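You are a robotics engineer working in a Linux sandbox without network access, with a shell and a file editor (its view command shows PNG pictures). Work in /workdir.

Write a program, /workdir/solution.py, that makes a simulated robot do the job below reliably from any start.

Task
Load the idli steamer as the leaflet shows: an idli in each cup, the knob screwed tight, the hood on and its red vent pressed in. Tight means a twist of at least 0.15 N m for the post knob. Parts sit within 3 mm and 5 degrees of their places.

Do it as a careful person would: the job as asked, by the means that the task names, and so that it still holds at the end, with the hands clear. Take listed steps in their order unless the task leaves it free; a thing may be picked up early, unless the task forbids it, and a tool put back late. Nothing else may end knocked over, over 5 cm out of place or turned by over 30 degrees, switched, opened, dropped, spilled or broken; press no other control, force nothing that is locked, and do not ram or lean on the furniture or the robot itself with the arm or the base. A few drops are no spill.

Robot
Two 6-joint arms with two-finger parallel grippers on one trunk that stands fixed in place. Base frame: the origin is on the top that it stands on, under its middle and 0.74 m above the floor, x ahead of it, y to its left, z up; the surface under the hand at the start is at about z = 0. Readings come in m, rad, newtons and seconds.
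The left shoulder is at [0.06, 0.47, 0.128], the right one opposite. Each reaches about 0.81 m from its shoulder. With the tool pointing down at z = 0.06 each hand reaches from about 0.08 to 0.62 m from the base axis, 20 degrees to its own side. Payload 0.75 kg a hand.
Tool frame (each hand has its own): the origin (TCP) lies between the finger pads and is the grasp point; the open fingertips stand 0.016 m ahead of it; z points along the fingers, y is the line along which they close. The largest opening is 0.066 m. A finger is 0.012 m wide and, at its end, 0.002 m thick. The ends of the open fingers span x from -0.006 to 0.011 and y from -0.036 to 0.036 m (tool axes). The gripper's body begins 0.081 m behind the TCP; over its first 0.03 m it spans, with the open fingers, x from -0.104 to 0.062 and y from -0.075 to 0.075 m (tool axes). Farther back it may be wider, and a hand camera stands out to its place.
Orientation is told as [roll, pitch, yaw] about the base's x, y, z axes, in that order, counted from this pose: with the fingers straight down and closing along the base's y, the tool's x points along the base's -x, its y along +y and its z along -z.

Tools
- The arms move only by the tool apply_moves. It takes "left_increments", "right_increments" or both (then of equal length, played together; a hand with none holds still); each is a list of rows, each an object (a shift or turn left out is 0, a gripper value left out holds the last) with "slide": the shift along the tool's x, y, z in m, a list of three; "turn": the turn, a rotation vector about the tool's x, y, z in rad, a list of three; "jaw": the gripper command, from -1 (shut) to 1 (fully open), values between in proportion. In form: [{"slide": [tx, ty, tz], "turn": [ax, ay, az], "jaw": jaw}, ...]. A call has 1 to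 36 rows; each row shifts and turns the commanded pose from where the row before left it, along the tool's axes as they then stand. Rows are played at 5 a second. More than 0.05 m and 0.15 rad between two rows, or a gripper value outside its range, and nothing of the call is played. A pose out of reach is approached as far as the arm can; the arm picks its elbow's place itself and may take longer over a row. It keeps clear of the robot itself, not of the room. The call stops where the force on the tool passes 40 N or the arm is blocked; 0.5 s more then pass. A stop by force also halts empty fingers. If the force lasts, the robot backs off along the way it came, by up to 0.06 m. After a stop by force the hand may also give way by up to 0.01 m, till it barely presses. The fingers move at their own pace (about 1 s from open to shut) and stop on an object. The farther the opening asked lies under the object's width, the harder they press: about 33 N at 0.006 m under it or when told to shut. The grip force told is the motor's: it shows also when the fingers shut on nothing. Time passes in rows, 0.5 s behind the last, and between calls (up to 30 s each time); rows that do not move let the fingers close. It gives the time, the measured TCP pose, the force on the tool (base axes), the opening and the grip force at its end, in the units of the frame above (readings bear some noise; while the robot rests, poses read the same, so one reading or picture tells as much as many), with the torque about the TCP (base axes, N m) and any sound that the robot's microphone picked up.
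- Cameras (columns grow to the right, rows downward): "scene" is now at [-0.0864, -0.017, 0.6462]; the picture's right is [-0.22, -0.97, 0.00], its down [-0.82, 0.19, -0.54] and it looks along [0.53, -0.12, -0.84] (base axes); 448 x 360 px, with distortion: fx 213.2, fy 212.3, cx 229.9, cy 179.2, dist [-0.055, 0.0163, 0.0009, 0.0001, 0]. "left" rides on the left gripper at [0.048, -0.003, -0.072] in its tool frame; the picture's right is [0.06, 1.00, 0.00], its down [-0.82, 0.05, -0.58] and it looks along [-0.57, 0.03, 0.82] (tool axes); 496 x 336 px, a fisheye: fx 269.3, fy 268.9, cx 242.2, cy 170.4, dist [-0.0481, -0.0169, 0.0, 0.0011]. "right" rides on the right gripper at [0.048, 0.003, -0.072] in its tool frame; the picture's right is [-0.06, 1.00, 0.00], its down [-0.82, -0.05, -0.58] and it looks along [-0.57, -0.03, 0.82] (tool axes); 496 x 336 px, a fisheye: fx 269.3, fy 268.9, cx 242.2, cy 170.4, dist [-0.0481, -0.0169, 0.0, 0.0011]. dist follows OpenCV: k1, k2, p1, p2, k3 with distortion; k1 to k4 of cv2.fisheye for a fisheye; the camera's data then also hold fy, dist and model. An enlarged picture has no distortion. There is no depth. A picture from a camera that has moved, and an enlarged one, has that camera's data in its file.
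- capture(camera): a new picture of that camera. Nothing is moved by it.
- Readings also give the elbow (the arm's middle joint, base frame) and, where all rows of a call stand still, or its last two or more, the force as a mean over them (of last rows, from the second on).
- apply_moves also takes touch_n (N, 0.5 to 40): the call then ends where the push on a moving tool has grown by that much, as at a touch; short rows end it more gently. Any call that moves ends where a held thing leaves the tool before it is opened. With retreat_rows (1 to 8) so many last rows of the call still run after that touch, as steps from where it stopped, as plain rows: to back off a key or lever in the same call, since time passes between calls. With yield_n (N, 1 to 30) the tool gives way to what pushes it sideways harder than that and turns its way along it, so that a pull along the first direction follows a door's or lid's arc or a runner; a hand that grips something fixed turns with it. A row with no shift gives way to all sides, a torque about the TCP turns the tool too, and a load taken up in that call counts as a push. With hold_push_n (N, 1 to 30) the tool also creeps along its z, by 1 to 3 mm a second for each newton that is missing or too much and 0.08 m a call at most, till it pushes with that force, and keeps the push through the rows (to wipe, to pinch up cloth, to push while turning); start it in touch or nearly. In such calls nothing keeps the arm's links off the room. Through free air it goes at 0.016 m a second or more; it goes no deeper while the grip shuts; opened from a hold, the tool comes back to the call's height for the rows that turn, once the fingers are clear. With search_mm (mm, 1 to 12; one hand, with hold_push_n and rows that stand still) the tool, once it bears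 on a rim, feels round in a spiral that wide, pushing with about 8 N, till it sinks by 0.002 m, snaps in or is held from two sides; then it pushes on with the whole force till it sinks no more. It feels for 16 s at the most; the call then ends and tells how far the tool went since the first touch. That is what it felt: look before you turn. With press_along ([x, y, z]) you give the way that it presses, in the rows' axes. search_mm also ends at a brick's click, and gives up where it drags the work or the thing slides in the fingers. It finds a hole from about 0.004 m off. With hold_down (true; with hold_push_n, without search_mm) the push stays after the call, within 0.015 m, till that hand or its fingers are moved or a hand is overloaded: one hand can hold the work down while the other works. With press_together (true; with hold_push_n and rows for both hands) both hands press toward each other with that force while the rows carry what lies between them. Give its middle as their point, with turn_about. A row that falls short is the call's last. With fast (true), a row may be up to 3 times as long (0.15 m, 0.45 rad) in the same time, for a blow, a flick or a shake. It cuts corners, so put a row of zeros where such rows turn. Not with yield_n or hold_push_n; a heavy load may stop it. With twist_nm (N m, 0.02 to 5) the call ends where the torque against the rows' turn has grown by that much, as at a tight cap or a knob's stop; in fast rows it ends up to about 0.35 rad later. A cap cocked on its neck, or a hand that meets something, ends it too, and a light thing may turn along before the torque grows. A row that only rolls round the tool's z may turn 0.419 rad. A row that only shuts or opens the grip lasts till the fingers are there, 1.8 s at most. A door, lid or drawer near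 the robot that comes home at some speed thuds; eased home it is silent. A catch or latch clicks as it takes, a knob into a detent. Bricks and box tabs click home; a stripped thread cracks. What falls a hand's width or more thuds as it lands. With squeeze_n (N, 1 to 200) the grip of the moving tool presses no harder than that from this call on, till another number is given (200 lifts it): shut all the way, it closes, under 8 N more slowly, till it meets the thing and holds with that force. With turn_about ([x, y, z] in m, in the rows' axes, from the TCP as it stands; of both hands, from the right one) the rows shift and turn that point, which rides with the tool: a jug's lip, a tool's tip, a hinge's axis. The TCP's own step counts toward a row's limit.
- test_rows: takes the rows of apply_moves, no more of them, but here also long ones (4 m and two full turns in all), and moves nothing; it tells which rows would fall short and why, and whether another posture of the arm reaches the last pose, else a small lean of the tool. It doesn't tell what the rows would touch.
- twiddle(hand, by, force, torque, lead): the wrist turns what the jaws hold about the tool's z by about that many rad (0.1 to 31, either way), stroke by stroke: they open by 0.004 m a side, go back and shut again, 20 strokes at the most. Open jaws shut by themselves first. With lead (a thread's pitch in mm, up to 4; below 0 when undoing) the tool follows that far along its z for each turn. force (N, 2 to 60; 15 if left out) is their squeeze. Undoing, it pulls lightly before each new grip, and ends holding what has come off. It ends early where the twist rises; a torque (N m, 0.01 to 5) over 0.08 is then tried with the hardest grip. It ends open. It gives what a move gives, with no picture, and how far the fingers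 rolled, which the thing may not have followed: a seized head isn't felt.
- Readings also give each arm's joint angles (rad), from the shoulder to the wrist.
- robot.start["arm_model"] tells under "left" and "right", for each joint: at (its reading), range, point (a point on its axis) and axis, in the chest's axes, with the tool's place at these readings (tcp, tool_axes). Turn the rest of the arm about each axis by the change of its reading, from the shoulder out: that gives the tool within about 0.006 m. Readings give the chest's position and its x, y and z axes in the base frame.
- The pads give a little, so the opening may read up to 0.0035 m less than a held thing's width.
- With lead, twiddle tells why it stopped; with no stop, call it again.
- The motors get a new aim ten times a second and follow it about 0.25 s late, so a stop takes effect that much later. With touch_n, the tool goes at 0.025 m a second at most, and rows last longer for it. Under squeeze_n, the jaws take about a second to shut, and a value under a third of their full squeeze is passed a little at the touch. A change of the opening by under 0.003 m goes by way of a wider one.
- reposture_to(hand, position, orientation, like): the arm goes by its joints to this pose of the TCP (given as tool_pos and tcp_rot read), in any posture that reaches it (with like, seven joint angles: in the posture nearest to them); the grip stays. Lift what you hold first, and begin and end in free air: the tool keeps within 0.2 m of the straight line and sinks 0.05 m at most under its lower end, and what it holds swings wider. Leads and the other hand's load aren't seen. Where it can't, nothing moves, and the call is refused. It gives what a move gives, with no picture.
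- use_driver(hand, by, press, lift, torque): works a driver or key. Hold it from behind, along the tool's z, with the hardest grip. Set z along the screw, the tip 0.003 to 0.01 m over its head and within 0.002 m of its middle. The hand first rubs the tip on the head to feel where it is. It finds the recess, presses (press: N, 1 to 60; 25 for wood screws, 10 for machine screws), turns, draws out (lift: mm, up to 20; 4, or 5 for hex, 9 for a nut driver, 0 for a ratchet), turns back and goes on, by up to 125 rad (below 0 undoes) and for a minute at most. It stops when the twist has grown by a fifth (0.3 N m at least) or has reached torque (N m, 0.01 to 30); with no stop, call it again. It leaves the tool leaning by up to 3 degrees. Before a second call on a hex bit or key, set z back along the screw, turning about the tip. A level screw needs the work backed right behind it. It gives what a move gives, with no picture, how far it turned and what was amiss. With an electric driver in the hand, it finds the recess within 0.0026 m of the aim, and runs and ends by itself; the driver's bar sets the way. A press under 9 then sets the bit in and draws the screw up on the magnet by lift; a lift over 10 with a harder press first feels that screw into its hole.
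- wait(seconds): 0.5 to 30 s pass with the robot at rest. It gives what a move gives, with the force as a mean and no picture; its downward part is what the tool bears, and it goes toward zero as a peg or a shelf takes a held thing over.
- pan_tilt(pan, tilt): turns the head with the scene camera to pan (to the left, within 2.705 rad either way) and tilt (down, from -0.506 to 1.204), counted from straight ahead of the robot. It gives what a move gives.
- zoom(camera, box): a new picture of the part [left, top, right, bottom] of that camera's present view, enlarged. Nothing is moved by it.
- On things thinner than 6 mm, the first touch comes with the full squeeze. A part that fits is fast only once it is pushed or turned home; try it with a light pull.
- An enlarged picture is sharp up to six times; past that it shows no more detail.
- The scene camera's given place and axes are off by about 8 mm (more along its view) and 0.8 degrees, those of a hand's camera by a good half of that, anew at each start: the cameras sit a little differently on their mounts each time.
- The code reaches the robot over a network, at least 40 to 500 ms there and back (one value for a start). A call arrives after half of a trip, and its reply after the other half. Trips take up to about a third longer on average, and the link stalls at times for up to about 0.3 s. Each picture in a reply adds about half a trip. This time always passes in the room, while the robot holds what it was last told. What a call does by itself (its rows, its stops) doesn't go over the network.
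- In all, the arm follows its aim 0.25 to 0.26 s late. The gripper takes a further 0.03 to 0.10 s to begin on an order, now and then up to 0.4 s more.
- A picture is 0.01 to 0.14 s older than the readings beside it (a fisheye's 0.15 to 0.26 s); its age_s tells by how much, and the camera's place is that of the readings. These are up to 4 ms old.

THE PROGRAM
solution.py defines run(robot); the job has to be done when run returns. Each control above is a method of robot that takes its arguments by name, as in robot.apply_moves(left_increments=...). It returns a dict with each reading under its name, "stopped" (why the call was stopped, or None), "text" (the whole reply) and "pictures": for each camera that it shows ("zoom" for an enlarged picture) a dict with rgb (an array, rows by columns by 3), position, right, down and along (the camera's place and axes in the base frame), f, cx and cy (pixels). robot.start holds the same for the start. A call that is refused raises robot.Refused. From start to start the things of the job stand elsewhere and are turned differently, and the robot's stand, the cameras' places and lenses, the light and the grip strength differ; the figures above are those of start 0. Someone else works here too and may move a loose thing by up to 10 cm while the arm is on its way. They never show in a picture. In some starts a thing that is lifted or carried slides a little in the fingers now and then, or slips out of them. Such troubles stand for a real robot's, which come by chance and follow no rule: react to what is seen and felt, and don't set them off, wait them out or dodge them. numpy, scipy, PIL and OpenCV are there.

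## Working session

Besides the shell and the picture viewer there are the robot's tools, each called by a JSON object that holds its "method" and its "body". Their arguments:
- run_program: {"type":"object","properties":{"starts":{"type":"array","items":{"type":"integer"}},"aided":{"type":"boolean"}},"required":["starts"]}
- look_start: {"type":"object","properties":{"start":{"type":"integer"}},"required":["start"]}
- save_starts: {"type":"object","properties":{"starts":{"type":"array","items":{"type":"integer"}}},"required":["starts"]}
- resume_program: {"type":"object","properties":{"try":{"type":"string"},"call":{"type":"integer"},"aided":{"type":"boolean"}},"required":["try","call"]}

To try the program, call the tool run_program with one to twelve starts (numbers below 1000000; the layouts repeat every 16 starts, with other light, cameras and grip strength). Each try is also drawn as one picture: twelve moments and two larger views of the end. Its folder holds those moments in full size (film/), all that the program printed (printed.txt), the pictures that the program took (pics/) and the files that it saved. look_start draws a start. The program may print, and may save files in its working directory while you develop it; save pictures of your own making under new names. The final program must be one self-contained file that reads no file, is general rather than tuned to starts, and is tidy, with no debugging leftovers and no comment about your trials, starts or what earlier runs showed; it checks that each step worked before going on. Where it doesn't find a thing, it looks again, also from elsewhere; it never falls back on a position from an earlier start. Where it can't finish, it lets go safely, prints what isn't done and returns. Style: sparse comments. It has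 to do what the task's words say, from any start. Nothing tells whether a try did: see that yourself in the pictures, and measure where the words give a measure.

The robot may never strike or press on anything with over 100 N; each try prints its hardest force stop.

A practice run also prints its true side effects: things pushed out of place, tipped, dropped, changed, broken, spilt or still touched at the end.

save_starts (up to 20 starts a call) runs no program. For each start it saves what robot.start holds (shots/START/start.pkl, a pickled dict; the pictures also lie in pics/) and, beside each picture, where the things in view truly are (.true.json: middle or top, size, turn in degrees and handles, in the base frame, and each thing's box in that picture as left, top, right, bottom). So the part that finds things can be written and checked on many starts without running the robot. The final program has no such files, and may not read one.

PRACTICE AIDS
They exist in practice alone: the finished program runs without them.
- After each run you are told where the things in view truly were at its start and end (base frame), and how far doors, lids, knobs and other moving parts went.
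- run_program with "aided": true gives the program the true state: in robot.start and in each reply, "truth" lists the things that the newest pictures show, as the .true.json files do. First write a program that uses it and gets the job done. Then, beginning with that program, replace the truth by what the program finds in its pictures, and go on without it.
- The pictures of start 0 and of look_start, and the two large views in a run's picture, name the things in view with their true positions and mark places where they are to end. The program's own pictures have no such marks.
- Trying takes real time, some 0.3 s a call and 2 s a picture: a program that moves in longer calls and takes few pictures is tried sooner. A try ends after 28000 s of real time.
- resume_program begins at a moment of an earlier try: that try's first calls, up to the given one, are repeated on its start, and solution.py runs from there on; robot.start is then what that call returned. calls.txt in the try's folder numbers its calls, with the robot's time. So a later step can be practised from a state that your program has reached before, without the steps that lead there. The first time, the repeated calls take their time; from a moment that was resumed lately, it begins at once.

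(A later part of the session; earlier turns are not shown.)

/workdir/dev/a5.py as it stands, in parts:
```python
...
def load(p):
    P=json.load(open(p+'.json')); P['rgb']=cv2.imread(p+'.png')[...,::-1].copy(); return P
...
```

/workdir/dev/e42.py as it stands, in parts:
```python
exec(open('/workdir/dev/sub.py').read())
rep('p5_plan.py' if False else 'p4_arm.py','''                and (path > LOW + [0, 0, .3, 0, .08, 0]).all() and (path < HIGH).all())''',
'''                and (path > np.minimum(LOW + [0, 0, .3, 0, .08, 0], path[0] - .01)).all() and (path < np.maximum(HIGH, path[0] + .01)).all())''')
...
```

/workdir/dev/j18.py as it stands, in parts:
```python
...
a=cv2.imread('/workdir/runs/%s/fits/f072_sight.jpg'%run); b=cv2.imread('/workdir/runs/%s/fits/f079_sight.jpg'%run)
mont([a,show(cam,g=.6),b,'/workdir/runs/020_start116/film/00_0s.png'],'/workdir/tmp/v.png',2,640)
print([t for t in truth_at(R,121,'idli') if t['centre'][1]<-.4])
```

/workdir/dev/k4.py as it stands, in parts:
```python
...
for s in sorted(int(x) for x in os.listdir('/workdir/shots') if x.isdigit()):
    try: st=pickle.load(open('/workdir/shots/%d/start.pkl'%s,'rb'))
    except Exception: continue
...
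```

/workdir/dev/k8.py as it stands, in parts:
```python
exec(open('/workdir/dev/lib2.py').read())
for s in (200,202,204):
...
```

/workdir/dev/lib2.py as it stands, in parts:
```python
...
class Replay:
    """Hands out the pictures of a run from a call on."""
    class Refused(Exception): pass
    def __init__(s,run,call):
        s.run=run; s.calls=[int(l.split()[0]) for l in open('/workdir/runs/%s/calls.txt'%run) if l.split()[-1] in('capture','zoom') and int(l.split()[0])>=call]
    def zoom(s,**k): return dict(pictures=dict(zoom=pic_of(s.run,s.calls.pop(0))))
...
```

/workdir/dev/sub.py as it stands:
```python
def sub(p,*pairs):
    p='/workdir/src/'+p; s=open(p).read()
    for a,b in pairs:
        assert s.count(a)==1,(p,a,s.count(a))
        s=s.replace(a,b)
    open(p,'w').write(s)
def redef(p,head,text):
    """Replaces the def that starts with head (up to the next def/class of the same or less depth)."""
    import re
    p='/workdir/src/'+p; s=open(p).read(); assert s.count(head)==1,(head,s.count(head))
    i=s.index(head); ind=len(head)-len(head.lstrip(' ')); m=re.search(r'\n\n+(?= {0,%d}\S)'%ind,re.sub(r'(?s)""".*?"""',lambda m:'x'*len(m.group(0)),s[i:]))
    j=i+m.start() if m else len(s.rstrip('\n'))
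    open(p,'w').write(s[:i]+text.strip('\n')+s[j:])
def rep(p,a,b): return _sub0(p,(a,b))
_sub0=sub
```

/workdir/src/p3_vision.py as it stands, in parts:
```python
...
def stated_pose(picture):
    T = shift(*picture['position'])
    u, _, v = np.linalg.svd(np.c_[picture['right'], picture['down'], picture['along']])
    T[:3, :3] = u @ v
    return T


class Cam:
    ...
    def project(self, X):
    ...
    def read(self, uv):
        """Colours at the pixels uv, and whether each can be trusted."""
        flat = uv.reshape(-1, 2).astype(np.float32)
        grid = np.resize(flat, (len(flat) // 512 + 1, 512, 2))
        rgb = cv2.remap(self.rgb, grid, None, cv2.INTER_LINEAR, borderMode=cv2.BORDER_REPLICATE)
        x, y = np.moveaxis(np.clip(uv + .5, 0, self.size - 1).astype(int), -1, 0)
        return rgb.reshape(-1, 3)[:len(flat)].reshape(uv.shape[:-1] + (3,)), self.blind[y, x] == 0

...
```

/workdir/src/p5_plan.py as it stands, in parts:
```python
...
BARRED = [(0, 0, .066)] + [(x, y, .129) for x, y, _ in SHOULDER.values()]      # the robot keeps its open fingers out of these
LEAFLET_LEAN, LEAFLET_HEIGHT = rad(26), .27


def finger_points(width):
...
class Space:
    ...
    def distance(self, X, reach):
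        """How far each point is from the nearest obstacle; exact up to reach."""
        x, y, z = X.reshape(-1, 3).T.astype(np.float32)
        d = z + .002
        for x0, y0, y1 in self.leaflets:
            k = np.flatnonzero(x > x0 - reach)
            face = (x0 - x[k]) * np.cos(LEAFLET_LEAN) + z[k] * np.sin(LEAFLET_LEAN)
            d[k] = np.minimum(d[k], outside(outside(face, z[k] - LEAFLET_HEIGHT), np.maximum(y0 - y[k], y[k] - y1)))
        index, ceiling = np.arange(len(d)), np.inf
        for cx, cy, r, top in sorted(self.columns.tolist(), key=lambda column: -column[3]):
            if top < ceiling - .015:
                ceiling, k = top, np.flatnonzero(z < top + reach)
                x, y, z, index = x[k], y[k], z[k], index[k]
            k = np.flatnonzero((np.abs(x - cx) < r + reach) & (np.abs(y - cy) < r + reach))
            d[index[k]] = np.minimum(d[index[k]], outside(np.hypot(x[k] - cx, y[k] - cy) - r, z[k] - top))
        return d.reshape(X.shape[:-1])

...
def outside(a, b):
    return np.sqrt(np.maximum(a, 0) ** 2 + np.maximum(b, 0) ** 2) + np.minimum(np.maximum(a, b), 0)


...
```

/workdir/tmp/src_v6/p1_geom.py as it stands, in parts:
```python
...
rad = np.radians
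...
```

View /workdir/runs/028_start200/film.png

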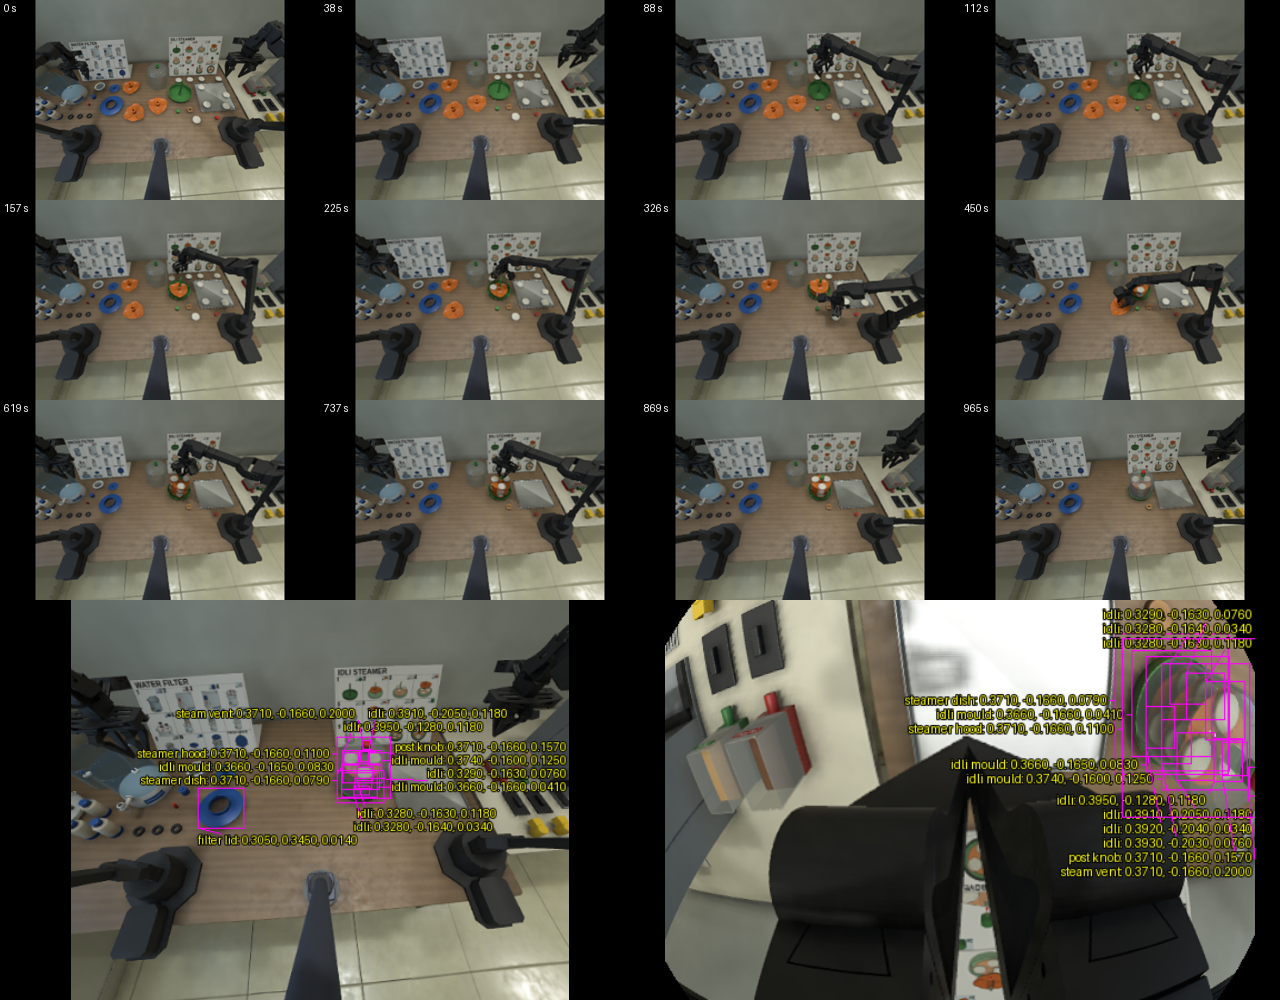

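```bash
cd /workdir && cat > dev/k9.py <<'E'
exec(open('/workdir/dev/lib2.py').read())
ims=[]
for s in (0,5,8,11):
    st=pickle.load(open('/workdir/shots/%d/start.pkl'%s,'rb')); p=st['pictures']['scene']; cam=Cam(p,stated_pose(p))
    im=cv2.resize(p['rgb'][...,::-1],None,fx=4,fy=4,interpolation=cv2.INTER_CUBIC)
    for y in (-.5,-.6,-.7,-.8):
        uv=cam.project(np.c_[np.linspace(0,.7,20),np.full(20,y),np.zeros(20)])*4
        cv2.polylines(im,[uv.astype(np.int32)],False,(0,255,255),1); cv2.putText(im,str(y),tuple(uv[6].astype(int)),0,.7,(0,255,255),2)
    for x in (.2,.4,.6):
        uv=cam.project(np.c_[np.full(20,x),np.linspace(-.9,-.4,20),np.zeros(20)])*4
        cv2.polylines(im,[uv.astype(np.int32)],False,(255,255,0),1); cv2.putText(im,str(x),tuple(uv[-1].astype(int)),0,.7,(255,255,0),2)
    ims.append(im[300:1100,1000:1792])
cv2.imwrite('/workdir/tmp/v.png',cv2.resize(np.vstack([np.hstack(ims[:2]),np.hstack(ims[2:])]),None,fx=.8,fy=.8))
E
python3 dev/k9.py
```

```text
(no output)
```

View /workdir/tmp/v.png

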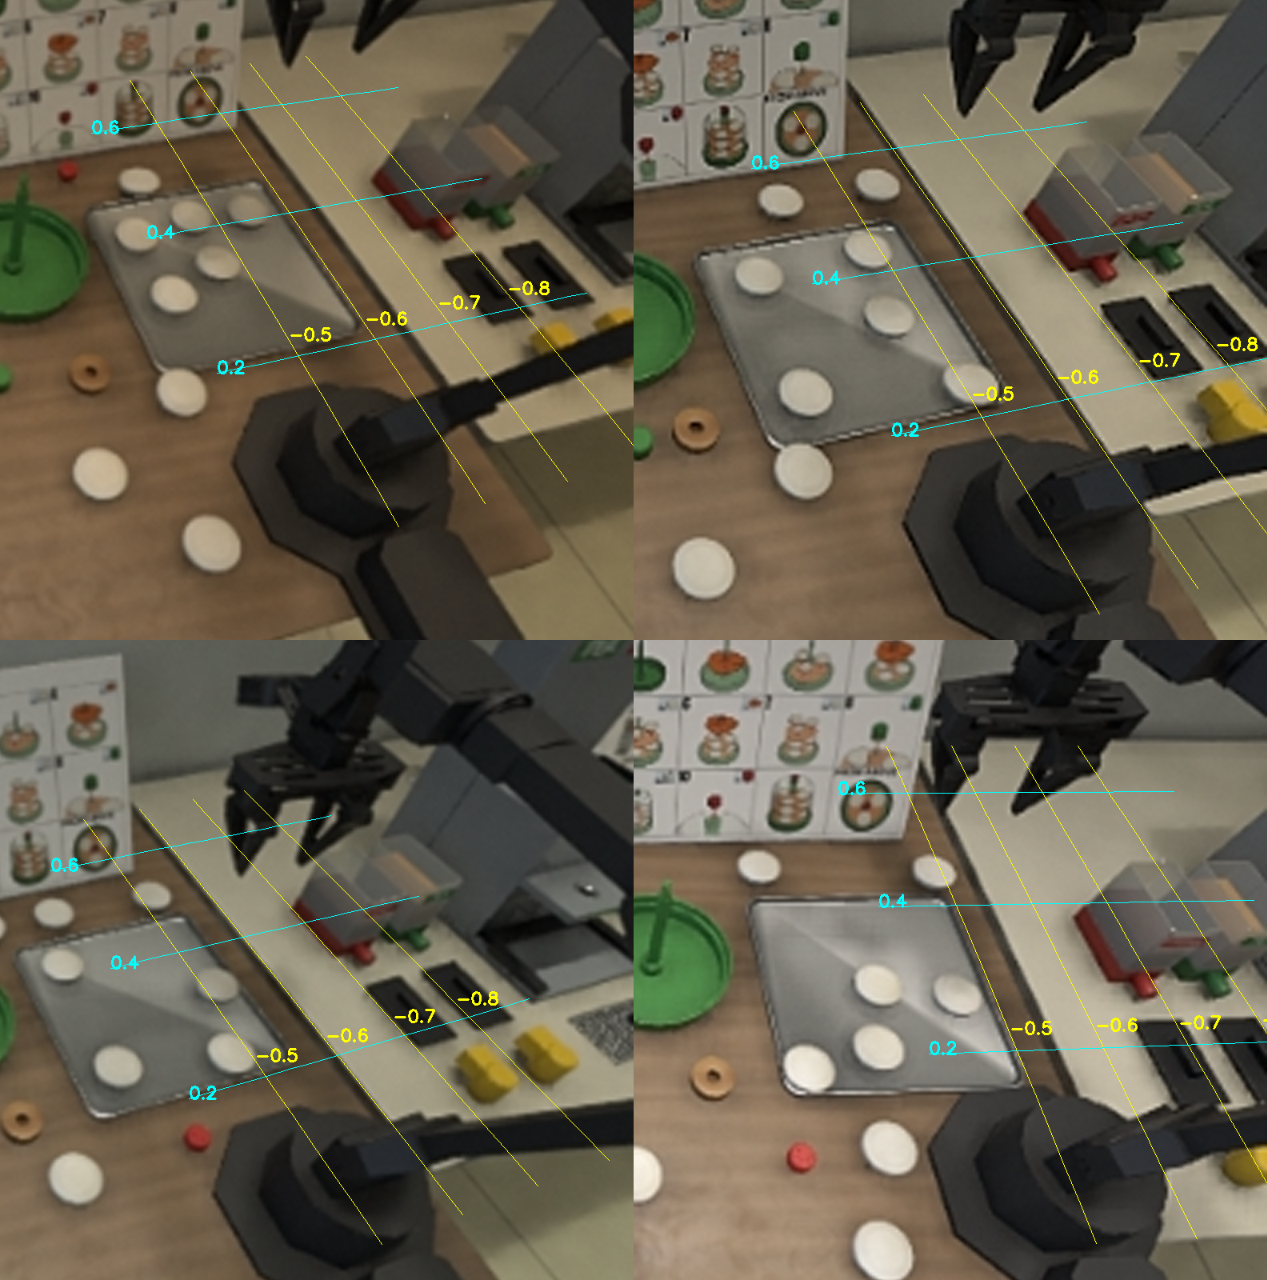

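```bash
cd /workdir && cat > tmp/e.py <<'E'
exec(open('/workdir/dev/sub.py').read())
sub('p5_plan.py',
("        d = z + .002\n","        d = np.minimum(z + .002, outside(np.minimum(y - SIDES[0], SIDES[1] - y), z - .14))\n"),
("LEAFLET_LEAN, LEAFLET_HEIGHT = rad(26), .27\n","LEAFLET_LEAN, LEAFLET_HEIGHT = rad(26), .27\nSIDES = -.64, .47       # beyond these the table is not looked over, so the hands stay high\n"))
E
python3 tmp/e.py; pkill -f dry2.py; grep -v " ok .*| $" tmp/a.txt | cut -c1-220; wc -l tmp/a.txt; ./build.sh && (OMP_NUM_THREADS=1 timeout 500 python3 dev/dry2.py b 0 16 0 | cut -c1-150)
```

```text
74 FAIL 4 342s cpu 21 dish[ 377 -159]>[ 396 -184]@19 mould[446 168]>[481 194]@19 knob[ 523 -156]>[ 487 -111]@4 | set knob: there is no room to grasp the knob
99 FAIL 4 362s cpu 14 mould[420 265]>[413 217]@19 idli[  53 -176]>[  -3 -192]@18 knob[ 482 -145]>[446 -64]@4 | set knob: there is no room to grasp the knob
137 FAIL 16 170s cpu 10 dish[ 322 -108]>[ 355 -120]@19 | fill cup: no room to put the idli down
170 FAIL 4 340s cpu 16 idli[ 244 -534]>[ 209 -517]@19 idli[ 514 -515]>[ 472 -525]@19 vent[  21 -297]>[  65 -272]@19 knob[ 523 -156]>[478 -99]@4 | set knob: there is no room to grasp the knob
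174 FAIL 11 252s cpu 13 hood[465  49]>[539  82]@19 idli[  93 -194]>[   5 -190]@17 dish[ 330 -111]>[356 -45]@14 | fill cup: no room to put the idli down
180 tmp/a.txt
  1988  12674 103420 solution.py
0 ok 399s cpu 16  | 
1 ok 421s cpu 18  | 
2 ok 425s cpu 17  | 
3 ok 439s cpu 15  | 
4 ok 453s cpu 17  | 
5 ok 436s cpu 19  | 
6 ok 426s cpu 15  | 
7 ok 430s cpu 15  | 
8 ok 427s cpu 15  | 
9 ok 451s cpu 12  | 
10 ok 447s cpu 13  | 
11 ok 436s cpu 11  | 
12 ok 428s cpu 12  | 
13 ok 420s cpu 12  | 
14 ok 421s cpu 11  | 
15 ok 429s cpu 11  | 
```

```bash
cd /workdir && cat > dev/k10.py <<'E'
exec(open('/workdir/dev/lib2.py').read())
rows=[]
for s in range(1000,1060):
    st=pickle.load(open('/workdir/shots/%d/start.pkl'%s,'rb')); row=[s]
    for c in ('scene','right'):
        g=st['pictures'][c]['rgb'][40:-40,110:-110].astype(np.float32).mean(-1)
        hf=g-cv2.GaussianBlur(g,(0,0),1.); gr=np.hypot(*np.gradient(cv2.GaussianBlur(g,(0,0),.5))); gr2=np.hypot(*np.gradient(cv2.GaussianBlur(g,(0,0),2)))
        flat=gr2<np.percentile(gr2,30)
        row+=[hf[flat].std(),np.percentile(gr,99.5)/np.percentile(gr2,99.5)]
    rows.append(row)
rows=np.array(rows)
for j,n in enumerate(('scene noise','scene sharp','right noise','right sharp')):
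    o=np.argsort(rows[:,j+1]); print(n,rows[o[[0,1,30,-2,-1]],j+1],rows[o[[0,1,-2,-1]],0])
E
python3 dev/k10.py
```

```text
scene noise [1.19 1.26 1.68 2.62 2.69] [1053. 1056. 1058. 1022.]
scene sharp [2.25 2.28 2.64 2.91 2.95] [1042. 1059. 1025. 1040.]
right noise [0.67 0.79 1.19 1.97 1.98] [1035. 1018. 1039. 1015.]
right sharp [1.69 1.8  2.1  2.45 2.45] [1018. 1030. 1019. 1059.]
```

{"method": "run_program", "body": {"starts": [201,206,1048,1006,1024,1058,1039,1018], "aided": true}}

```text
start 201: the program ran to its end; ended at 1231 s after 598 calls; force stops 0; side effects: none; picture: runs/032_start201/film.png
truly, at the start (base frame, m): steamer dish middle [0.325, -0.11, 0.079], turned -90.0 degrees; idli mould middle [0.229, 0.06, 0.021], turned -90.0 degrees; idli middle [0.394, -0.265, 0.016], turned -46.0 degrees; idli middle [0.29, -0.25, 0.015], turned -24.0 degrees; idli middle [0.199, -0.436, 0.015], turned 62.0 degrees; idli mould middle [0.25, 0.217, 0.021], turned -55.0 degrees; idli middle [0.092, -0.306, 0.011], turned 13.0 degrees; idli middle [0.289, -0.348, 0.015], turned -91.0 degrees; idli middle [0.107, -0.152, 0.011], turned 106.0 degrees; idli mould middle [0.415, 0.227, 0.021], turned -110.0 degrees; idli middle [0.317, -0.416, 0.015], turned -85.0 degrees; idli middle [0.367, -0.349, 0.015], turned -91.0 degrees; idli middle [0.472, -0.43, 0.011], turned 48.0 degrees; steamer hood middle [0.46, 0.05, 0.088], turned -90.0 degrees; post knob middle [0.076, 0.025, 0.011], turned -163.0 degrees; steam vent middle [0.465, -0.225, 0.012], turned -29.0 degrees
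truly, at the end (base frame, m): steamer dish middle [0.321, -0.117, 0.079], turned -89.0 degrees; idli mould middle [0.314, -0.117, 0.041], turned -90.0 degrees; idli middle [0.276, -0.118, 0.034], turned -43.0 degrees; idli middle [0.342, -0.154, 0.034], turned -80.0 degrees; idli middle [0.343, -0.078, 0.118], turned -60.0 degrees; idli mould middle [0.324, -0.121, 0.083], turned 30.0 degrees; idli middle [0.278, -0.116, 0.118], turned 58.0 degrees; idli middle [0.342, -0.078, 0.076], turned -113.0 degrees; idli middle [0.343, -0.152, 0.076], turned 102.0 degrees; idli mould middle [0.324, -0.112, 0.125], turned 150.0 degrees; idli middle [0.342, -0.154, 0.118], turned 0.0 degrees; idli middle [0.278, -0.116, 0.076], turned -69.0 degrees; idli middle [0.343, -0.08, 0.034], turned -67.0 degrees; steamer hood middle [0.32, -0.117, 0.11], turned -90.0 degrees; post knob middle [0.321, -0.117, 0.157], turned -136.0 degrees; steam vent middle [0.32, -0.117, 0.2], turned -26.0 degrees

start 206: the program ran to its end; ended at 1016 s after 601 calls; force stops 0; side effects: none; picture: runs/032_start206/film.png
truly, at the start (base frame, m): steamer dish middle [0.325, -0.11, 0.079], turned -90.0 degrees; idli mould middle [0.229, 0.06, 0.021], turned -90.0 degrees; idli middle [0.202, -0.468, 0.015], turned -6.0 degrees; idli middle [0.121, -0.354, 0.011], turned 63.0 degrees; idli middle [0.088, -0.194, 0.011], turned -157.0 degrees; idli mould middle [0.25, 0.217, 0.021], turned -55.0 degrees; idli middle [0.226, -0.262, 0.015], turned 121.0 degrees; idli middle [0.452, -0.478, 0.011], turned -170.0 degrees; idli middle [0.464, -0.158, 0.011], turned 87.0 degrees; idli mould middle [0.427, 0.228, 0.021], turned -97.0 degrees; idli middle [0.342, -0.348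, 0.015], turned -27.0 degrees; idli middle [0.31, -0.466, 0.015], turned 85.0 degrees; idli middle [0.47, -0.3, 0.011], turned 73.0 degrees; steamer hood middle [0.46, 0.05, 0.088], turned -90.0 degrees; post knob middle [0.086, -0.078, 0.011], turned 77.0 degrees; steam vent middle [0.191, -0.078, 0.012], turned -13.0 degrees
truly, at the end (base frame, m): steamer dish middle [0.32, -0.119, 0.079], turned -90.0 degrees; idli mould middle [0.314, -0.119, 0.041], turned -90.0 degrees; idli middle [0.342, -0.082, 0.118], turned -112.0 degrees; idli middle [0.276, -0.118, 0.118], turned 136.0 degrees; idli middle [0.277, -0.119, 0.076], turned 144.0 degrees; idli mould middle [0.314, -0.119, 0.083], turned -91.0 degrees; idli middle [0.343, -0.083, 0.076], turned 158.0 degrees; idli middle [0.279, -0.119, 0.034], turned -140.0 degrees; idli middle [0.342, -0.157, 0.034], turned 104.0 degrees; idli mould middle [0.323, -0.114, 0.125], turned 149.0 degrees; idli middle [0.341, -0.156, 0.076], turned 35.0 degrees; idli middle [0.341, -0.157, 0.118], turned 171.0 degrees; idli middle [0.34, -0.082, 0.034], turned -119.0 degrees; steamer hood middle [0.32, -0.12, 0.11], turned -91.0 degrees; post knob middle [0.32, -0.119, 0.157], turned 21.0 degrees; steam vent middle [0.32, -0.12, 0.2], turned 1.0 degrees
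fill cup: the idli has slid too far in the fingers

start 1048: the program ran to its end; ended at 1218 s after 599 calls; force stops 0; side effects: none; picture: runs/032_start1048/film.png
truly, at the start (base frame, m): steamer dish middle [0.375, -0.16, 0.079], turned -90.0 degrees; idli mould middle [0.279, 0.01, 0.021], turned -90.0 degrees; idli middle [0.262, -0.337, 0.015], turned -90.0 degrees; idli middle [0.24, -0.471, 0.015], turned -99.0 degrees; idli middle [0.516, -0.367, 0.011], turned 180.0 degrees; idli mould middle [0.232, 0.167, 0.021], turned -35.0 degrees; idli middle [0.336, -0.511, 0.015], turned 167.0 degrees; idli middle [0.51, -0.515, 0.011], turned 81.0 degrees; idli middle [0.421, -0.338, 0.015], turned -178.0 degrees; idli mould middle [0.465, 0.223, 0.021], turned -91.0 degrees; idli middle [0.514, -0.171, 0.011], turned -82.0 degrees; idli middle [0.155, -0.238, 0.011], turned 98.0 degrees; idli middle [0.516, -0.267, 0.011], turned 28.0 degrees; steamer hood middle [0.51, 0.0, 0.088], turned -90.0 degrees; post knob middle [0.225, -0.126, 0.011], turned 1.0 degrees; steam vent middle [0.157, -0.378, 0.012], turned -115.0 degrees
truly, at the end (base frame, m): steamer dish middle [0.371, -0.162, 0.079], turned -93.0 degrees; idli mould middle [0.365, -0.161, 0.041], turned -93.0 degrees; idli middle [0.391, -0.2, 0.034], turned -135.0 degrees; idli middle [0.396, -0.125, 0.118], turned 153.0 degrees; idli middle [0.327, -0.158, 0.034], turned -142.0 degrees; idli mould middle [0.365, -0.162, 0.083], turned -93.0 degrees; idli middle [0.328, -0.159, 0.118], turned -154.0 degrees; idli middle [0.389, -0.201, 0.076], turned 161.0 degrees; idli middle [0.328, -0.158, 0.076], turned -151.0 degrees; idli mould middle [0.374, -0.157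, 0.125], turned 146.0 degrees; idli middle [0.391, -0.199, 0.118], turned -40.0 degrees; steamer hood middle [0.37, -0.162, 0.11], turned -90.0 degrees; post knob middle [0.371, -0.162, 0.157], turned -6.0 degrees; steam vent middle [0.37, -0.162, 0.2], turned 38.0 degrees; steel platter middle [0.34, -0.415, 0.006], turned -90.0 degrees; filter lid middle [0.305, 0.345, 0.014], turned -90.0 degrees
fill cup: the idli has slid too far in the fingers

start 1006: the program ran to its end; ended at 1001 s after 628 calls; force stops 0; side effects: none; picture: runs/032_start1006/film.png
truly, at the start (base frame, m): steamer dish middle [0.325, -0.11, 0.079], turned -90.0 degrees; idli mould middle [0.229, 0.06, 0.021], turned -90.0 degrees; idli middle [0.202, -0.468, 0.015], turned -6.0 degrees; idli middle [0.121, -0.354, 0.011], turned 63.0 degrees; idli middle [0.088, -0.194, 0.011], turned -157.0 degrees; idli mould middle [0.25, 0.217, 0.021], turned -55.0 degrees; idli middle [0.226, -0.262, 0.015], turned 121.0 degrees; idli middle [0.452, -0.478, 0.011], turned -171.0 degrees; idli middle [0.464, -0.159, 0.011], turned 87.0 degrees; idli mould middle [0.427, 0.227, 0.021], turned -97.0 degrees; idli middle [0.342, -0.348, 0.015], turned -27.0 degrees; idli middle [0.31, -0.466, 0.015], turned 85.0 degrees; idli middle [0.47, -0.301, 0.011], turned 73.0 degrees; steamer hood middle [0.46, 0.05, 0.088], turned -90.0 degrees; post knob middle [0.086, -0.078, 0.011], turned 77.0 degrees; steam vent middle [0.191, -0.078, 0.012], turned -13.0 degrees
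truly, at the end (base frame, m): steamer dish middle [0.316, -0.116, 0.079], turned -85.0 degrees; idli mould middle [0.311, -0.117, 0.041], turned -86.0 degrees; idli middle [0.336, -0.076, 0.118], turned -106.0 degrees; idli middle [0.275, -0.119, 0.118], turned 148.0 degrees; idli middle [0.273, -0.12, 0.076], turned 154.0 degrees; idli mould middle [0.311, -0.117, 0.083], turned -85.0 degrees; idli middle [0.274, -0.118, 0.034], turned -117.0 degrees; idli middle [0.335, -0.077, 0.034], turned -112.0 degrees; idli mould middle [0.319, -0.111, 0.125], turned 154.0 degrees; idli middle [0.341, -0.151, 0.076], turned 35.0 degrees; idli middle [0.342, -0.152, 0.118], turned 176.0 degrees; idli middle [0.341, -0.152, 0.034], turned 111.0 degrees; steamer hood middle [0.317, -0.116, 0.11], turned -85.0 degrees; post knob middle [0.316, -0.116, 0.157], turned 35.0 degrees; steam vent middle [0.317, -0.116, 0.2], turned -7.0 degrees; filter lid middle [0.255, 0.395, 0.014], turned -90.0 degrees

start 1024: the program ran to its end; ended at 1047 s after 558 calls; force stops 0; side effects: none; picture: runs/032_start1024/film.png
truly, at the start (base frame, m): steamer dish middle [0.4, -0.222, 0.079], turned -95.0 degrees; idli mould middle [0.279, -0.04, 0.021], turned -90.0 degrees; idli middle [0.307, -0.391, 0.015], turned -17.0 degrees; idli middle [0.185, -0.346, 0.013], turned -63.0 degrees; idli middle [0.496, -0.427, 0.013], turned 153.0 degrees; idli mould middle [0.3, 0.117, 0.021], turned -55.0 degrees; idli middle [0.119, -0.229, 0.011], turned -82.0 degrees; idli middle [0.34, -0.465, 0.015], turned -90.0 degrees; idli middle [0.41, -0.541, 0.015], turned 166.0 degrees; idli mould middle [0.469, 0.123, 0.021], turned -97.0 degrees; idli middle [0.405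, -0.385, 0.015], turned 92.0 degrees; idli middle [0.418, -0.465, 0.015], turned -90.0 degrees; idli middle [0.028, -0.307, 0.011], turned -42.0 degrees; steamer hood middle [0.51, -0.05, 0.088], turned -90.0 degrees; post knob middle [0.249, -0.161, 0.011], turned 43.0 degrees; steam vent middle [0.534, -0.34, 0.012], turned -64.0 degrees
truly, at the end (base frame, m): steamer dish middle [0.392, -0.224, 0.079], turned -94.0 degrees; idli mould middle [0.386, -0.224, 0.041], turned -94.0 degrees; idli middle [0.41, -0.264, 0.076], turned -45.0 degrees; idli middle [0.411, -0.265, 0.034], turned -119.0 degrees; idli middle [0.349, -0.222, 0.034], turned -167.0 degrees; idli mould middle [0.386, -0.224, 0.083], turned -94.0 degrees; idli middle [0.35, -0.22, 0.118], turned -131.0 degrees; idli middle [0.41, -0.263, 0.118], turned -111.0 degrees; idli middle [0.415, -0.189, 0.034], turned 22.0 degrees; idli mould middle [0.386, -0.224, 0.125], turned -95.0 degrees; idli middle [0.415, -0.188, 0.076], turned 171.0 degrees; idli middle [0.349, -0.221, 0.076], turned -50.0 degrees; idli middle [0.418, -0.189, 0.118], turned 110.0 degrees; steamer hood middle [0.391, -0.225, 0.11], turned -96.0 degrees; post knob middle [0.392, -0.224, 0.157], turned 35.0 degrees; steam vent middle [0.391, -0.225, 0.2], turned -26.0 degrees

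start 1058: the program ran to its end; ended at 987 s after 542 calls; force stops 0; side effects: none; picture: runs/032_start1058/film.png
truly, at the start (base frame, m): steamer dish middle [0.322, -0.121, 0.079], turned -91.0 degrees; idli mould middle [0.229, 0.06, 0.021], turned -90.0 degrees; idli middle [0.185, -0.292, 0.015], turned 106.0 degrees; idli middle [0.467, -0.184, 0.011], turned -126.0 degrees; idli middle [0.301, -0.485, 0.016], turned 91.0 degrees; idli mould middle [0.25, 0.217, 0.021], turned -55.0 degrees; idli middle [0.284, -0.303, 0.015], turned -89.0 degrees; idli middle [0.029, -0.265, 0.011], turned -153.0 degrees; idli middle [0.35, -0.277, 0.015], turned -177.0 degrees; idli mould middle [0.415, 0.227, 0.021], turned -110.0 degrees; idli middle [0.443, -0.446, 0.013], turned -73.0 degrees; idli middle [0.321, -0.383, 0.015], turned 66.0 degrees; idli middle [0.46, -0.361, 0.011], turned -77.0 degrees; steamer hood middle [0.46, 0.05, 0.088], turned -90.0 degrees; post knob middle [0.086, -0.162, 0.011], turned -101.0 degrees; steam vent middle [0.455, -0.098, 0.012], turned -118.0 degrees
truly, at the end (base frame, m): steamer dish middle [0.316, -0.127, 0.079], turned -88.0 degrees; idli mould middle [0.31, -0.127, 0.041], turned -89.0 degrees; idli middle [0.338, -0.163, 0.076], turned 49.0 degrees; idli middle [0.273, -0.128, 0.118], turned 132.0 degrees; idli mould middle [0.31, -0.127, 0.083], turned -89.0 degrees; idli middle [0.272, -0.128, 0.076], turned -91.0 degrees; idli middle [0.337, -0.088, 0.118], turned 7.0 degrees; idli mould middle [0.319, -0.121, 0.125], turned 151.0 degrees; idli middle [0.273, -0.128, 0.034], turned -3.0 degrees; idli middle [0.34, -0.162, 0.118], turned 137.0 degrees; idli middle [0.339,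 -0.163, 0.034], turned -24.0 degrees; steamer hood middle [0.316, -0.127, 0.11], turned -89.0 degrees; post knob middle [0.316, -0.127, 0.157], turned -145.0 degrees; steam vent middle [0.316, -0.127, 0.2], turned 160.0 degrees; filter lid middle [0.255, 0.395, 0.014], turned -90.0 degrees; steel platter middle [0.286, -0.381, 0.006], turned -89.0 degrees

start 1039: the program ran to its end; ended at 956 s after 560 calls; force stops 0; side effects: none; picture: runs/032_start1039/film.png
truly, at the start (base frame, m): steamer dish middle [0.325, -0.11, 0.079], turned -90.0 degrees; idli mould middle [0.229, 0.06, 0.021], turned -90.0 degrees; idli middle [0.271, -0.271, 0.015], turned -88.0 degrees; idli middle [0.225, -0.395, 0.015], turned -3.0 degrees; idli middle [0.319, -0.37, 0.015], turned 165.0 degrees; idli mould middle [0.25, 0.217, 0.021], turned -55.0 degrees; idli middle [0.07, -0.177, 0.011], turned 87.0 degrees; idli middle [0.463, -0.253, 0.011], turned -135.0 degrees; idli middle [0.454, -0.356, 0.011], turned 129.0 degrees; idli mould middle [0.415, 0.227, 0.021], turned -110.0 degrees; idli middle [0.287, -0.469, 0.016], turned 10.0 degrees; idli middle [0.083, -0.3, 0.011], turned -136.0 degrees; idli middle [0.368, -0.443, 0.015], turned -90.0 degrees; steamer hood middle [0.46, 0.05, 0.088], turned -90.0 degrees; post knob middle [0.122, -0.014, 0.011], turned -124.0 degrees; steam vent middle [0.141, -0.11, 0.012], turned -149.0 degrees
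truly, at the end (base frame, m): steamer dish middle [0.321, -0.117, 0.079], turned -90.0 degrees; idli mould middle [0.315, -0.116, 0.041], turned -90.0 degrees; idli middle [0.277, -0.116, 0.034], turned -11.0 degrees; idli middle [0.343, -0.078, 0.118], turned -128.0 degrees; idli middle [0.278, -0.116, 0.076], turned 171.0 degrees; idli mould middle [0.315, -0.117, 0.083], turned -91.0 degrees; idli middle [0.344, -0.079, 0.076], turned 84.0 degrees; idli middle [0.342, -0.154, 0.034], turned -94.0 degrees; idli middle [0.342, -0.08, 0.034], turned -54.0 degrees; idli mould middle [0.324, -0.111, 0.125], turned 149.0 degrees; idli middle [0.342, -0.154, 0.118], turned 112.0 degrees; idli middle [0.278, -0.114, 0.118], turned -84.0 degrees; idli middle [0.341, -0.154, 0.076], turned -7.0 degrees; steamer hood middle [0.32, -0.117, 0.11], turned -85.0 degrees; post knob middle [0.321, -0.117, 0.157], turned 162.0 degrees; steam vent middle [0.32, -0.117, 0.2], turned -180.0 degrees
put hood: the right arm was stopped: stopped in row 8 (right hand): the held thing left the tool; the commanded pose is now the measured one
put aside: the hood is not in the fingers

start 1018: the program ran to its end; ended at 855 s after 581 calls; force stops 0; side effects: none; picture: runs/032_start1018/film.png
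truly, at the start (base frame, m): steamer dish middle [0.375, -0.16, 0.079], turned -90.0 degrees; idli mould middle [0.193, -0.029, 0.021], turned -85.0 degrees; idli middle [0.246, -0.363, 0.015], turned -89.0 degrees; idli middle [0.248, -0.441, 0.015], turned -89.0 degrees; idli middle [0.24, -0.529, 0.015], turned -4.0 degrees; idli mould middle [0.254, 0.178, 0.021], turned -78.0 degrees; idli middle [0.515, -0.293, 0.011], turned -67.0 degrees; idli middle [0.326, -0.44, 0.015], turned -89.0 degrees; idli middle [0.508, -0.389, 0.011], turned 111.0 degrees; idli mould middle [0.439, 0.167, 0.021], turned -95.0 degrees; idli middle [0.155, -0.179, 0.011], turned -164.0 degrees; idli middle [0.335, -0.523, 0.015], turned -148.0 degrees; idli middle [0.511, -0.514, 0.011], turned -47.0 degrees; steamer hood middle [0.51, 0.0, 0.088], turned -90.0 degrees; post knob middle [0.52, -0.157, 0.011], turned -175.0 degrees; steam vent middle [0.019, -0.296, 0.012], turned 154.0 degrees
truly, at the end (base frame, m): steamer dish middle [0.374, -0.158, 0.079], turned -91.0 degrees; idli mould middle [0.368, -0.158, 0.041], turned -91.0 degrees; idli middle [0.332, -0.156, 0.118], turned -126.0 degrees; idli middle [0.393, -0.196, 0.034], turned -106.0 degrees; idli middle [0.397, -0.12, 0.118], turned -100.0 degrees; idli mould middle [0.369, -0.158, 0.083], turned -91.0 degrees; idli middle [0.396, -0.197, 0.076], turned -25.0 degrees; idli middle [0.394, -0.196, 0.118], turned -103.0 degrees; idli middle [0.33, -0.157, 0.034], turned 143.0 degrees; idli mould middle [0.377, -0.153, 0.125], turned 148.0 degrees; idli middle [0.332, -0.157, 0.076], turned 168.0 degrees; idli middle [0.397, -0.121, 0.034], turned 150.0 degrees; steamer hood middle [0.51, 0.0, 0.088], turned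 -90.0 degrees; post knob middle [0.374, -0.158, 0.164], turned 108.0 degrees; steam vent middle [0.019, -0.296, 0.012], turned 154.0 degrees; steel platter middle [0.326, -0.44, 0.006], turned -89.0 degrees
screw knob: the knob is not to be seen on the post
set knob: no knob was found
set knob: no knob was found
set knob: no knob was found
set knob: no knob was found
set knob: no knob was found
set knob: no knob was found
Not done: set knob, screw knob, put hood, press vent
```

```bash
cd /workdir && grep -h "tour gain" runs/032_start*/dbg.txt | cut -c8-90 | head -18; n=$(grep -n "TROUBLE" runs/032_start1018/dbg.txt | head -1 | cut -d: -f1); sed -n "$((n-26)),$((n+16))p" runs/032_start1018/dbg.txt | grep -v look_at_load | cut -c1-170
```

```text
  tour gain [64.8 64.6 65.4] head [79.6 79.1 79.8]
  tour gain [83.7 82.4 81.6] head [79.6 79.1 79.8]
  tour gain [76.  80.1 85.1] head [ 90.5  95.  100.4]
  tour gain [81.6 81.7 80. ] head [ 90.5  95.  100.4]
  tour gain [84.6 86.6 85.4] head [87.2 84.1 77.8]
  tour gain [83.3 77.4 69.5] head [87.2 84.1 77.8]
  tour gain [ 91.5  99.8 109.9] head [94.9 96.8 98.4]
  tour gain [80.2 80.5 77.7] head [94.9 96.8 98.4]
  tour gain [85.1 91.7 94.7] head [ 89.6  99.3 107.5]
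  tour gain [76.  75.  73.8] head [ 89.6  99.3 107.5]
  tour gain [75.1 77.5 86.5] head [74.4 77.4 83.5]
  tour gain [69.3 71.3 74.7] head [74.4 77.4 83.5]
  tour gain [80.4 84.4 92.4] head [83.8 89.6 99.1]
  tour gain [77.5 77.1 80.8] head [83.8 89.6 99.1]
  tour gain [ 95.6 100.3 114.7] head [ 93.5  95.1 101.8]
  tour gain [ 75.4  88.9 101.5] head [ 93.5  95.1 101.8]
 565.9   go right at [ 372.5 -158.3  208.8] yaw 44 tilt 6 off [-0.4  0.4  4.4]
 565.9   f225_sight orange share 0.96/0.96 n 191 at [ 373.9 -155.7  105.3] moved [0.  1.4 0.7] lean 0.3 turned -0.3
 569.2   aim off [-0.2 -0.   0.1] [-0.1 -0.1  0.2] F [-1.2 -1.2 -0.5] w 27.2
 570.8   lower to 154.1 off [-0.5  0.9  1.7] [ 0.   0.2 -0.2] F [ 0.9 -0.4  2.7] w 27.2
 570.8  snapshot 366
 570.8  > screw_knob
 572.0   press 13 q6 -0.02 Mz 0.00 F [1.  0.8 9.9] w 27.2 tcp [ 372.2 -157.3  170.2] [([0.375, -0.158, 0.079], -91.0), ([0.374, -0.159, 0.165], -84.0, 6)]
 580.0   roll q6 2.08 Mz 0.00 F [ 1.4  0.3 10.7] w 27.2 tcp [ 372.2 -157.1  170.6] [([0.374, -0.158, 0.079], -91.0), ([0.374, -0.16, 0.165], 156.0, 6)]
 581.1   press 13 q6 2.08 Mz 0.04 F [ 1.6  0.5 13.3] w 27.2 tcp [ 372.2 -157.2  170.5] [([0.374, -0.158, 0.079], -91.0), ([0.374, -0.16, 0.165], 155.0, 5)]
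 583.9   roll q6 2.70 Mz -0.01 F [ 2.8  1.7 15.2] w 27.2 tcp [ 372.  -157.3  170.2] [([0.374, -0.159, 0.078], -91.0), ([0.374, -0.16, 0.165], 120.0, 6)]
 585.0   press 0 q6 2.69 Mz 0.04 F [ 1.1  0.8 -0.3] w 27.2 tcp [ 372.  -157.   170.6] [([0.374, -0.159, 0.079], -91.0), ([0.373, -0.159, 0.165], 121.0, 6)]
 589.7   roll q6 -2.69 Mz -0.01 F [ 0.9  0.2 -0.9] w 53.5 tcp [ 371.  -156.   170.7] [([0.374, -0.159, 0.079], -91.0), ([0.374, -0.159, 0.164], 121.0)]
 589.7   f227_sight green share 0.66/0.61 n 86 at [ 373.3 -155.3  153.8] moved [ 0.3  1.1 -0.1] lean 9.9 turned -0.0
 589.7   !! TROUBLE the knob is not to be seen on the post
 589.7  snapshot 374
 589.7  > recover
 592.4   > survey
 600.2    go right at [ 300. -470.  300.] yaw -0 tilt -0 off [-0.5 -0.5 -0.2]
 600.2      detect dish 1 of 1 [(array([ 373.3, -155.7]), np.float64(0.82))]
 600.2      detect knob 0 of 2 []
 600.2  snapshot 383
 600.2  > set_knob
 600.2   > survey
 600.2      detect dish 1 of 1 [(array([ 373.3, -155.6]), np.float64(0.82))]
 600.2      detect knob 0 of 2 []
 606.1   go right at [ 378.3 -151.1  179.3] yaw 45 tilt -10 off [-3.2  3.7  0.3]
 609.4   go right at [ 498.8 -249.8  175.1] yaw 70 tilt 5 off [-1.3  1.  -0.7]
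 612.7   go right at [542.4 -90.1 183.8] yaw 38 tilt 30 off [-0.1  1.7  2.6]
 618.1   go right at [ 187.5 -470.   179.3] yaw -0 tilt -10 off [-0.5  0.1 -1.4]
 621.2   go right at [ 427.5 -470.   179.3] yaw -0 tilt -10 off [-0.9  4.7 -4. ]
```

```bash
cd /workdir && ls runs/032_start1018/fits | tail -12 | head -12; python3 view.py 3 520 1 runs/032_start1018/fits/f226*.jpg runs/032_start1018/fits/f227_sight.jpg $(ls runs/032_start1039/fits/f*_sight.jpg | while read f; do b=$(basename $f .jpg); grep -q "$b green" runs/032_start1039/dbg.txt && echo $f; done | tail -8 | head -1); grep -h -E "_sight green .* 1[45][0-9]\.[0-9]?\]" runs/032_start{1039,1048,201}/dbg.txt | cut -c1-130 | head -20; sed -n '/^KNOB/,/^VENT/p' src/p2_shapes.py; grep -n "KNOB" src/p2_shapes.py
```

```text
f216_look_at_load.jpg
f217_look_at_load.jpg
f218_look_at_load.jpg
f219_look_at_load.jpg
f220_look_at_load.jpg
f221_look_at_load.jpg
f222_look_at_load.jpg
f223_look_at_load.jpg
f224_look_at_load.jpg
f225_sight.jpg
f226_look_at_load.jpg
f227_sight.jpg
 592.8   f187_sight green share 1.00/1.00 n 80 at [ 325.2 -110.2  153.1] moved [-0.2 -0.3  0.2] lean 0.4 turned 0.0
 626.6   f188_sight green share 0.99/0.99 n 80 at [ 324.5 -110.6  151.8] moved [-1.4 -0.3  0.4] lean 0.4 turned -0.0
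 661.9   f189_sight green share 0.99/0.99 n 80 at [ 323.6 -111.7  151.2] moved [-0.7  0.5  0.6] lean 0.2 turned -0.0
 694.4   f190_sight green share 1.00/1.00 n 80 at [ 323.1 -112.6  149.6] moved [-0.5  0.3  0.1] lean 0.4 turned -0.0
 726.9   f191_sight green share 0.98/0.97 n 80 at [ 323.  -113.1  148.8] moved [-0.6  0.4  0.2] lean 0.4 turned -0.0
 761.0   f192_sight green share 1.00/1.00 n 80 at [ 322.3 -114.5  147.9] moved [-0.3 -0.3  0.5] lean 0.4 turned -0.0
 795.3   f193_sight green share 0.98/0.97 n 80 at [ 321.6 -115.9  146.6] moved [-0.4 -0.3  0.4] lean 0.3 turned -0.0
 819.1   f194_sight green share 0.99/0.99 n 80 at [ 321.1 -116.7  146.4] moved [-0.3 -0.9  0.2] lean 0.4 turned 0.0
 779.0   f179_sight green share 0.97/0.97 n 79 at [ 377.5 -151.2  152.8] moved [-0.3  0.5  0.3] lean 0.1 turned -0.0
 864.5   f181_sight green share 0.97/0.97 n 80 at [ 376.3 -152.9  150.8] moved [-0.5 -0.3  0.5] lean 0.0 turned -0.0
 902.6   f182_sight green share 0.99/0.99 n 80 at [ 376.  -153.   149.5] moved [-0.8  0.5  0.6] lean 0.1 turned -0.0
 940.7   f183_sight green share 0.99/0.99 n 80 at [ 375.7 -153.   148.7] moved [-0.3  0.9  0.5] lean 0.0 turned -0.0
 977.1   f184_sight green share 0.99/0.99 n 80 at [ 374.4 -154.5  147.5] moved [-0.3 -0.3  1.1] lean 0.0 turned -0.0
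1014.4   f185_sight green share 1.00/1.00 n 80 at [ 373.9 -155.5  146.3] moved [-0.6  0.1  0.8] lean 0.1 turned 0.0
 785.6   f165_sight green share 1.00/1.00 n 80 at [ 323.3 -107.4  153.1] moved [ 0.1 -0.3  0.4] lean 0.1 turned 0.0
 825.1   f166_sight green share 1.00/1.00 n 79 at [ 322.8 -108.4  152.1] moved [-0.6 -0.5  0.7] lean 0.1 turned -0.0
 862.0   f167_sight green share 1.00/1.00 n 79 at [ 322.1 -109.6  151.1] moved [-0.9  0.3  0.2] lean 0.1 turned -0.0
 900.4   f168_sight green share 1.00/1.00 n 79 at [ 321.1 -111.2  150.3] moved [-0.9  0.   0.9] lean 0.2 turned 0.0
 940.0   f169_sight green share 0.99/0.99 n 80 at [ 321.2 -112.2  148.8] moved [-0.1 -0.5  0.7] lean 0.1 turned -0.0
 978.2   f170_sight green share 1.00/1.00 n 80 at [ 318.2 -113.7  147.7] moved [-1.2  0.4  1.3] lean 0.2 turned -0.0
KNOB = Kind('knob', Shape('green', glossy=True).lathe([(0, 12), (4.5, 12), (4.5, 0), (14, 0), (14, 19.5), (11.5, 22), (0, 22)], [2, 3, 4, 5], [3, 4]),
            [(14, 0), (14, 19.5), (11.5, 22)], 2.5, [(0, 0, 14, 22)], 28, 12, 10)
VENT = Kind('vent', Shape('red', glossy=True).lathe([(0, 0), (4.75, 0), (5.75, 1.5), (5.75, 9.7), (12.95, 9.7), (12.95, 21.7),
132:KNOB = Kind('knob', Shape('green', glossy=True).lathe([(0, 12), (4.5, 12), (4.5, 0), (14, 0), (14, 19.5), (11.5, 22), (0, 22)], [2, 3, 4, 5], [3, 4]),
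```

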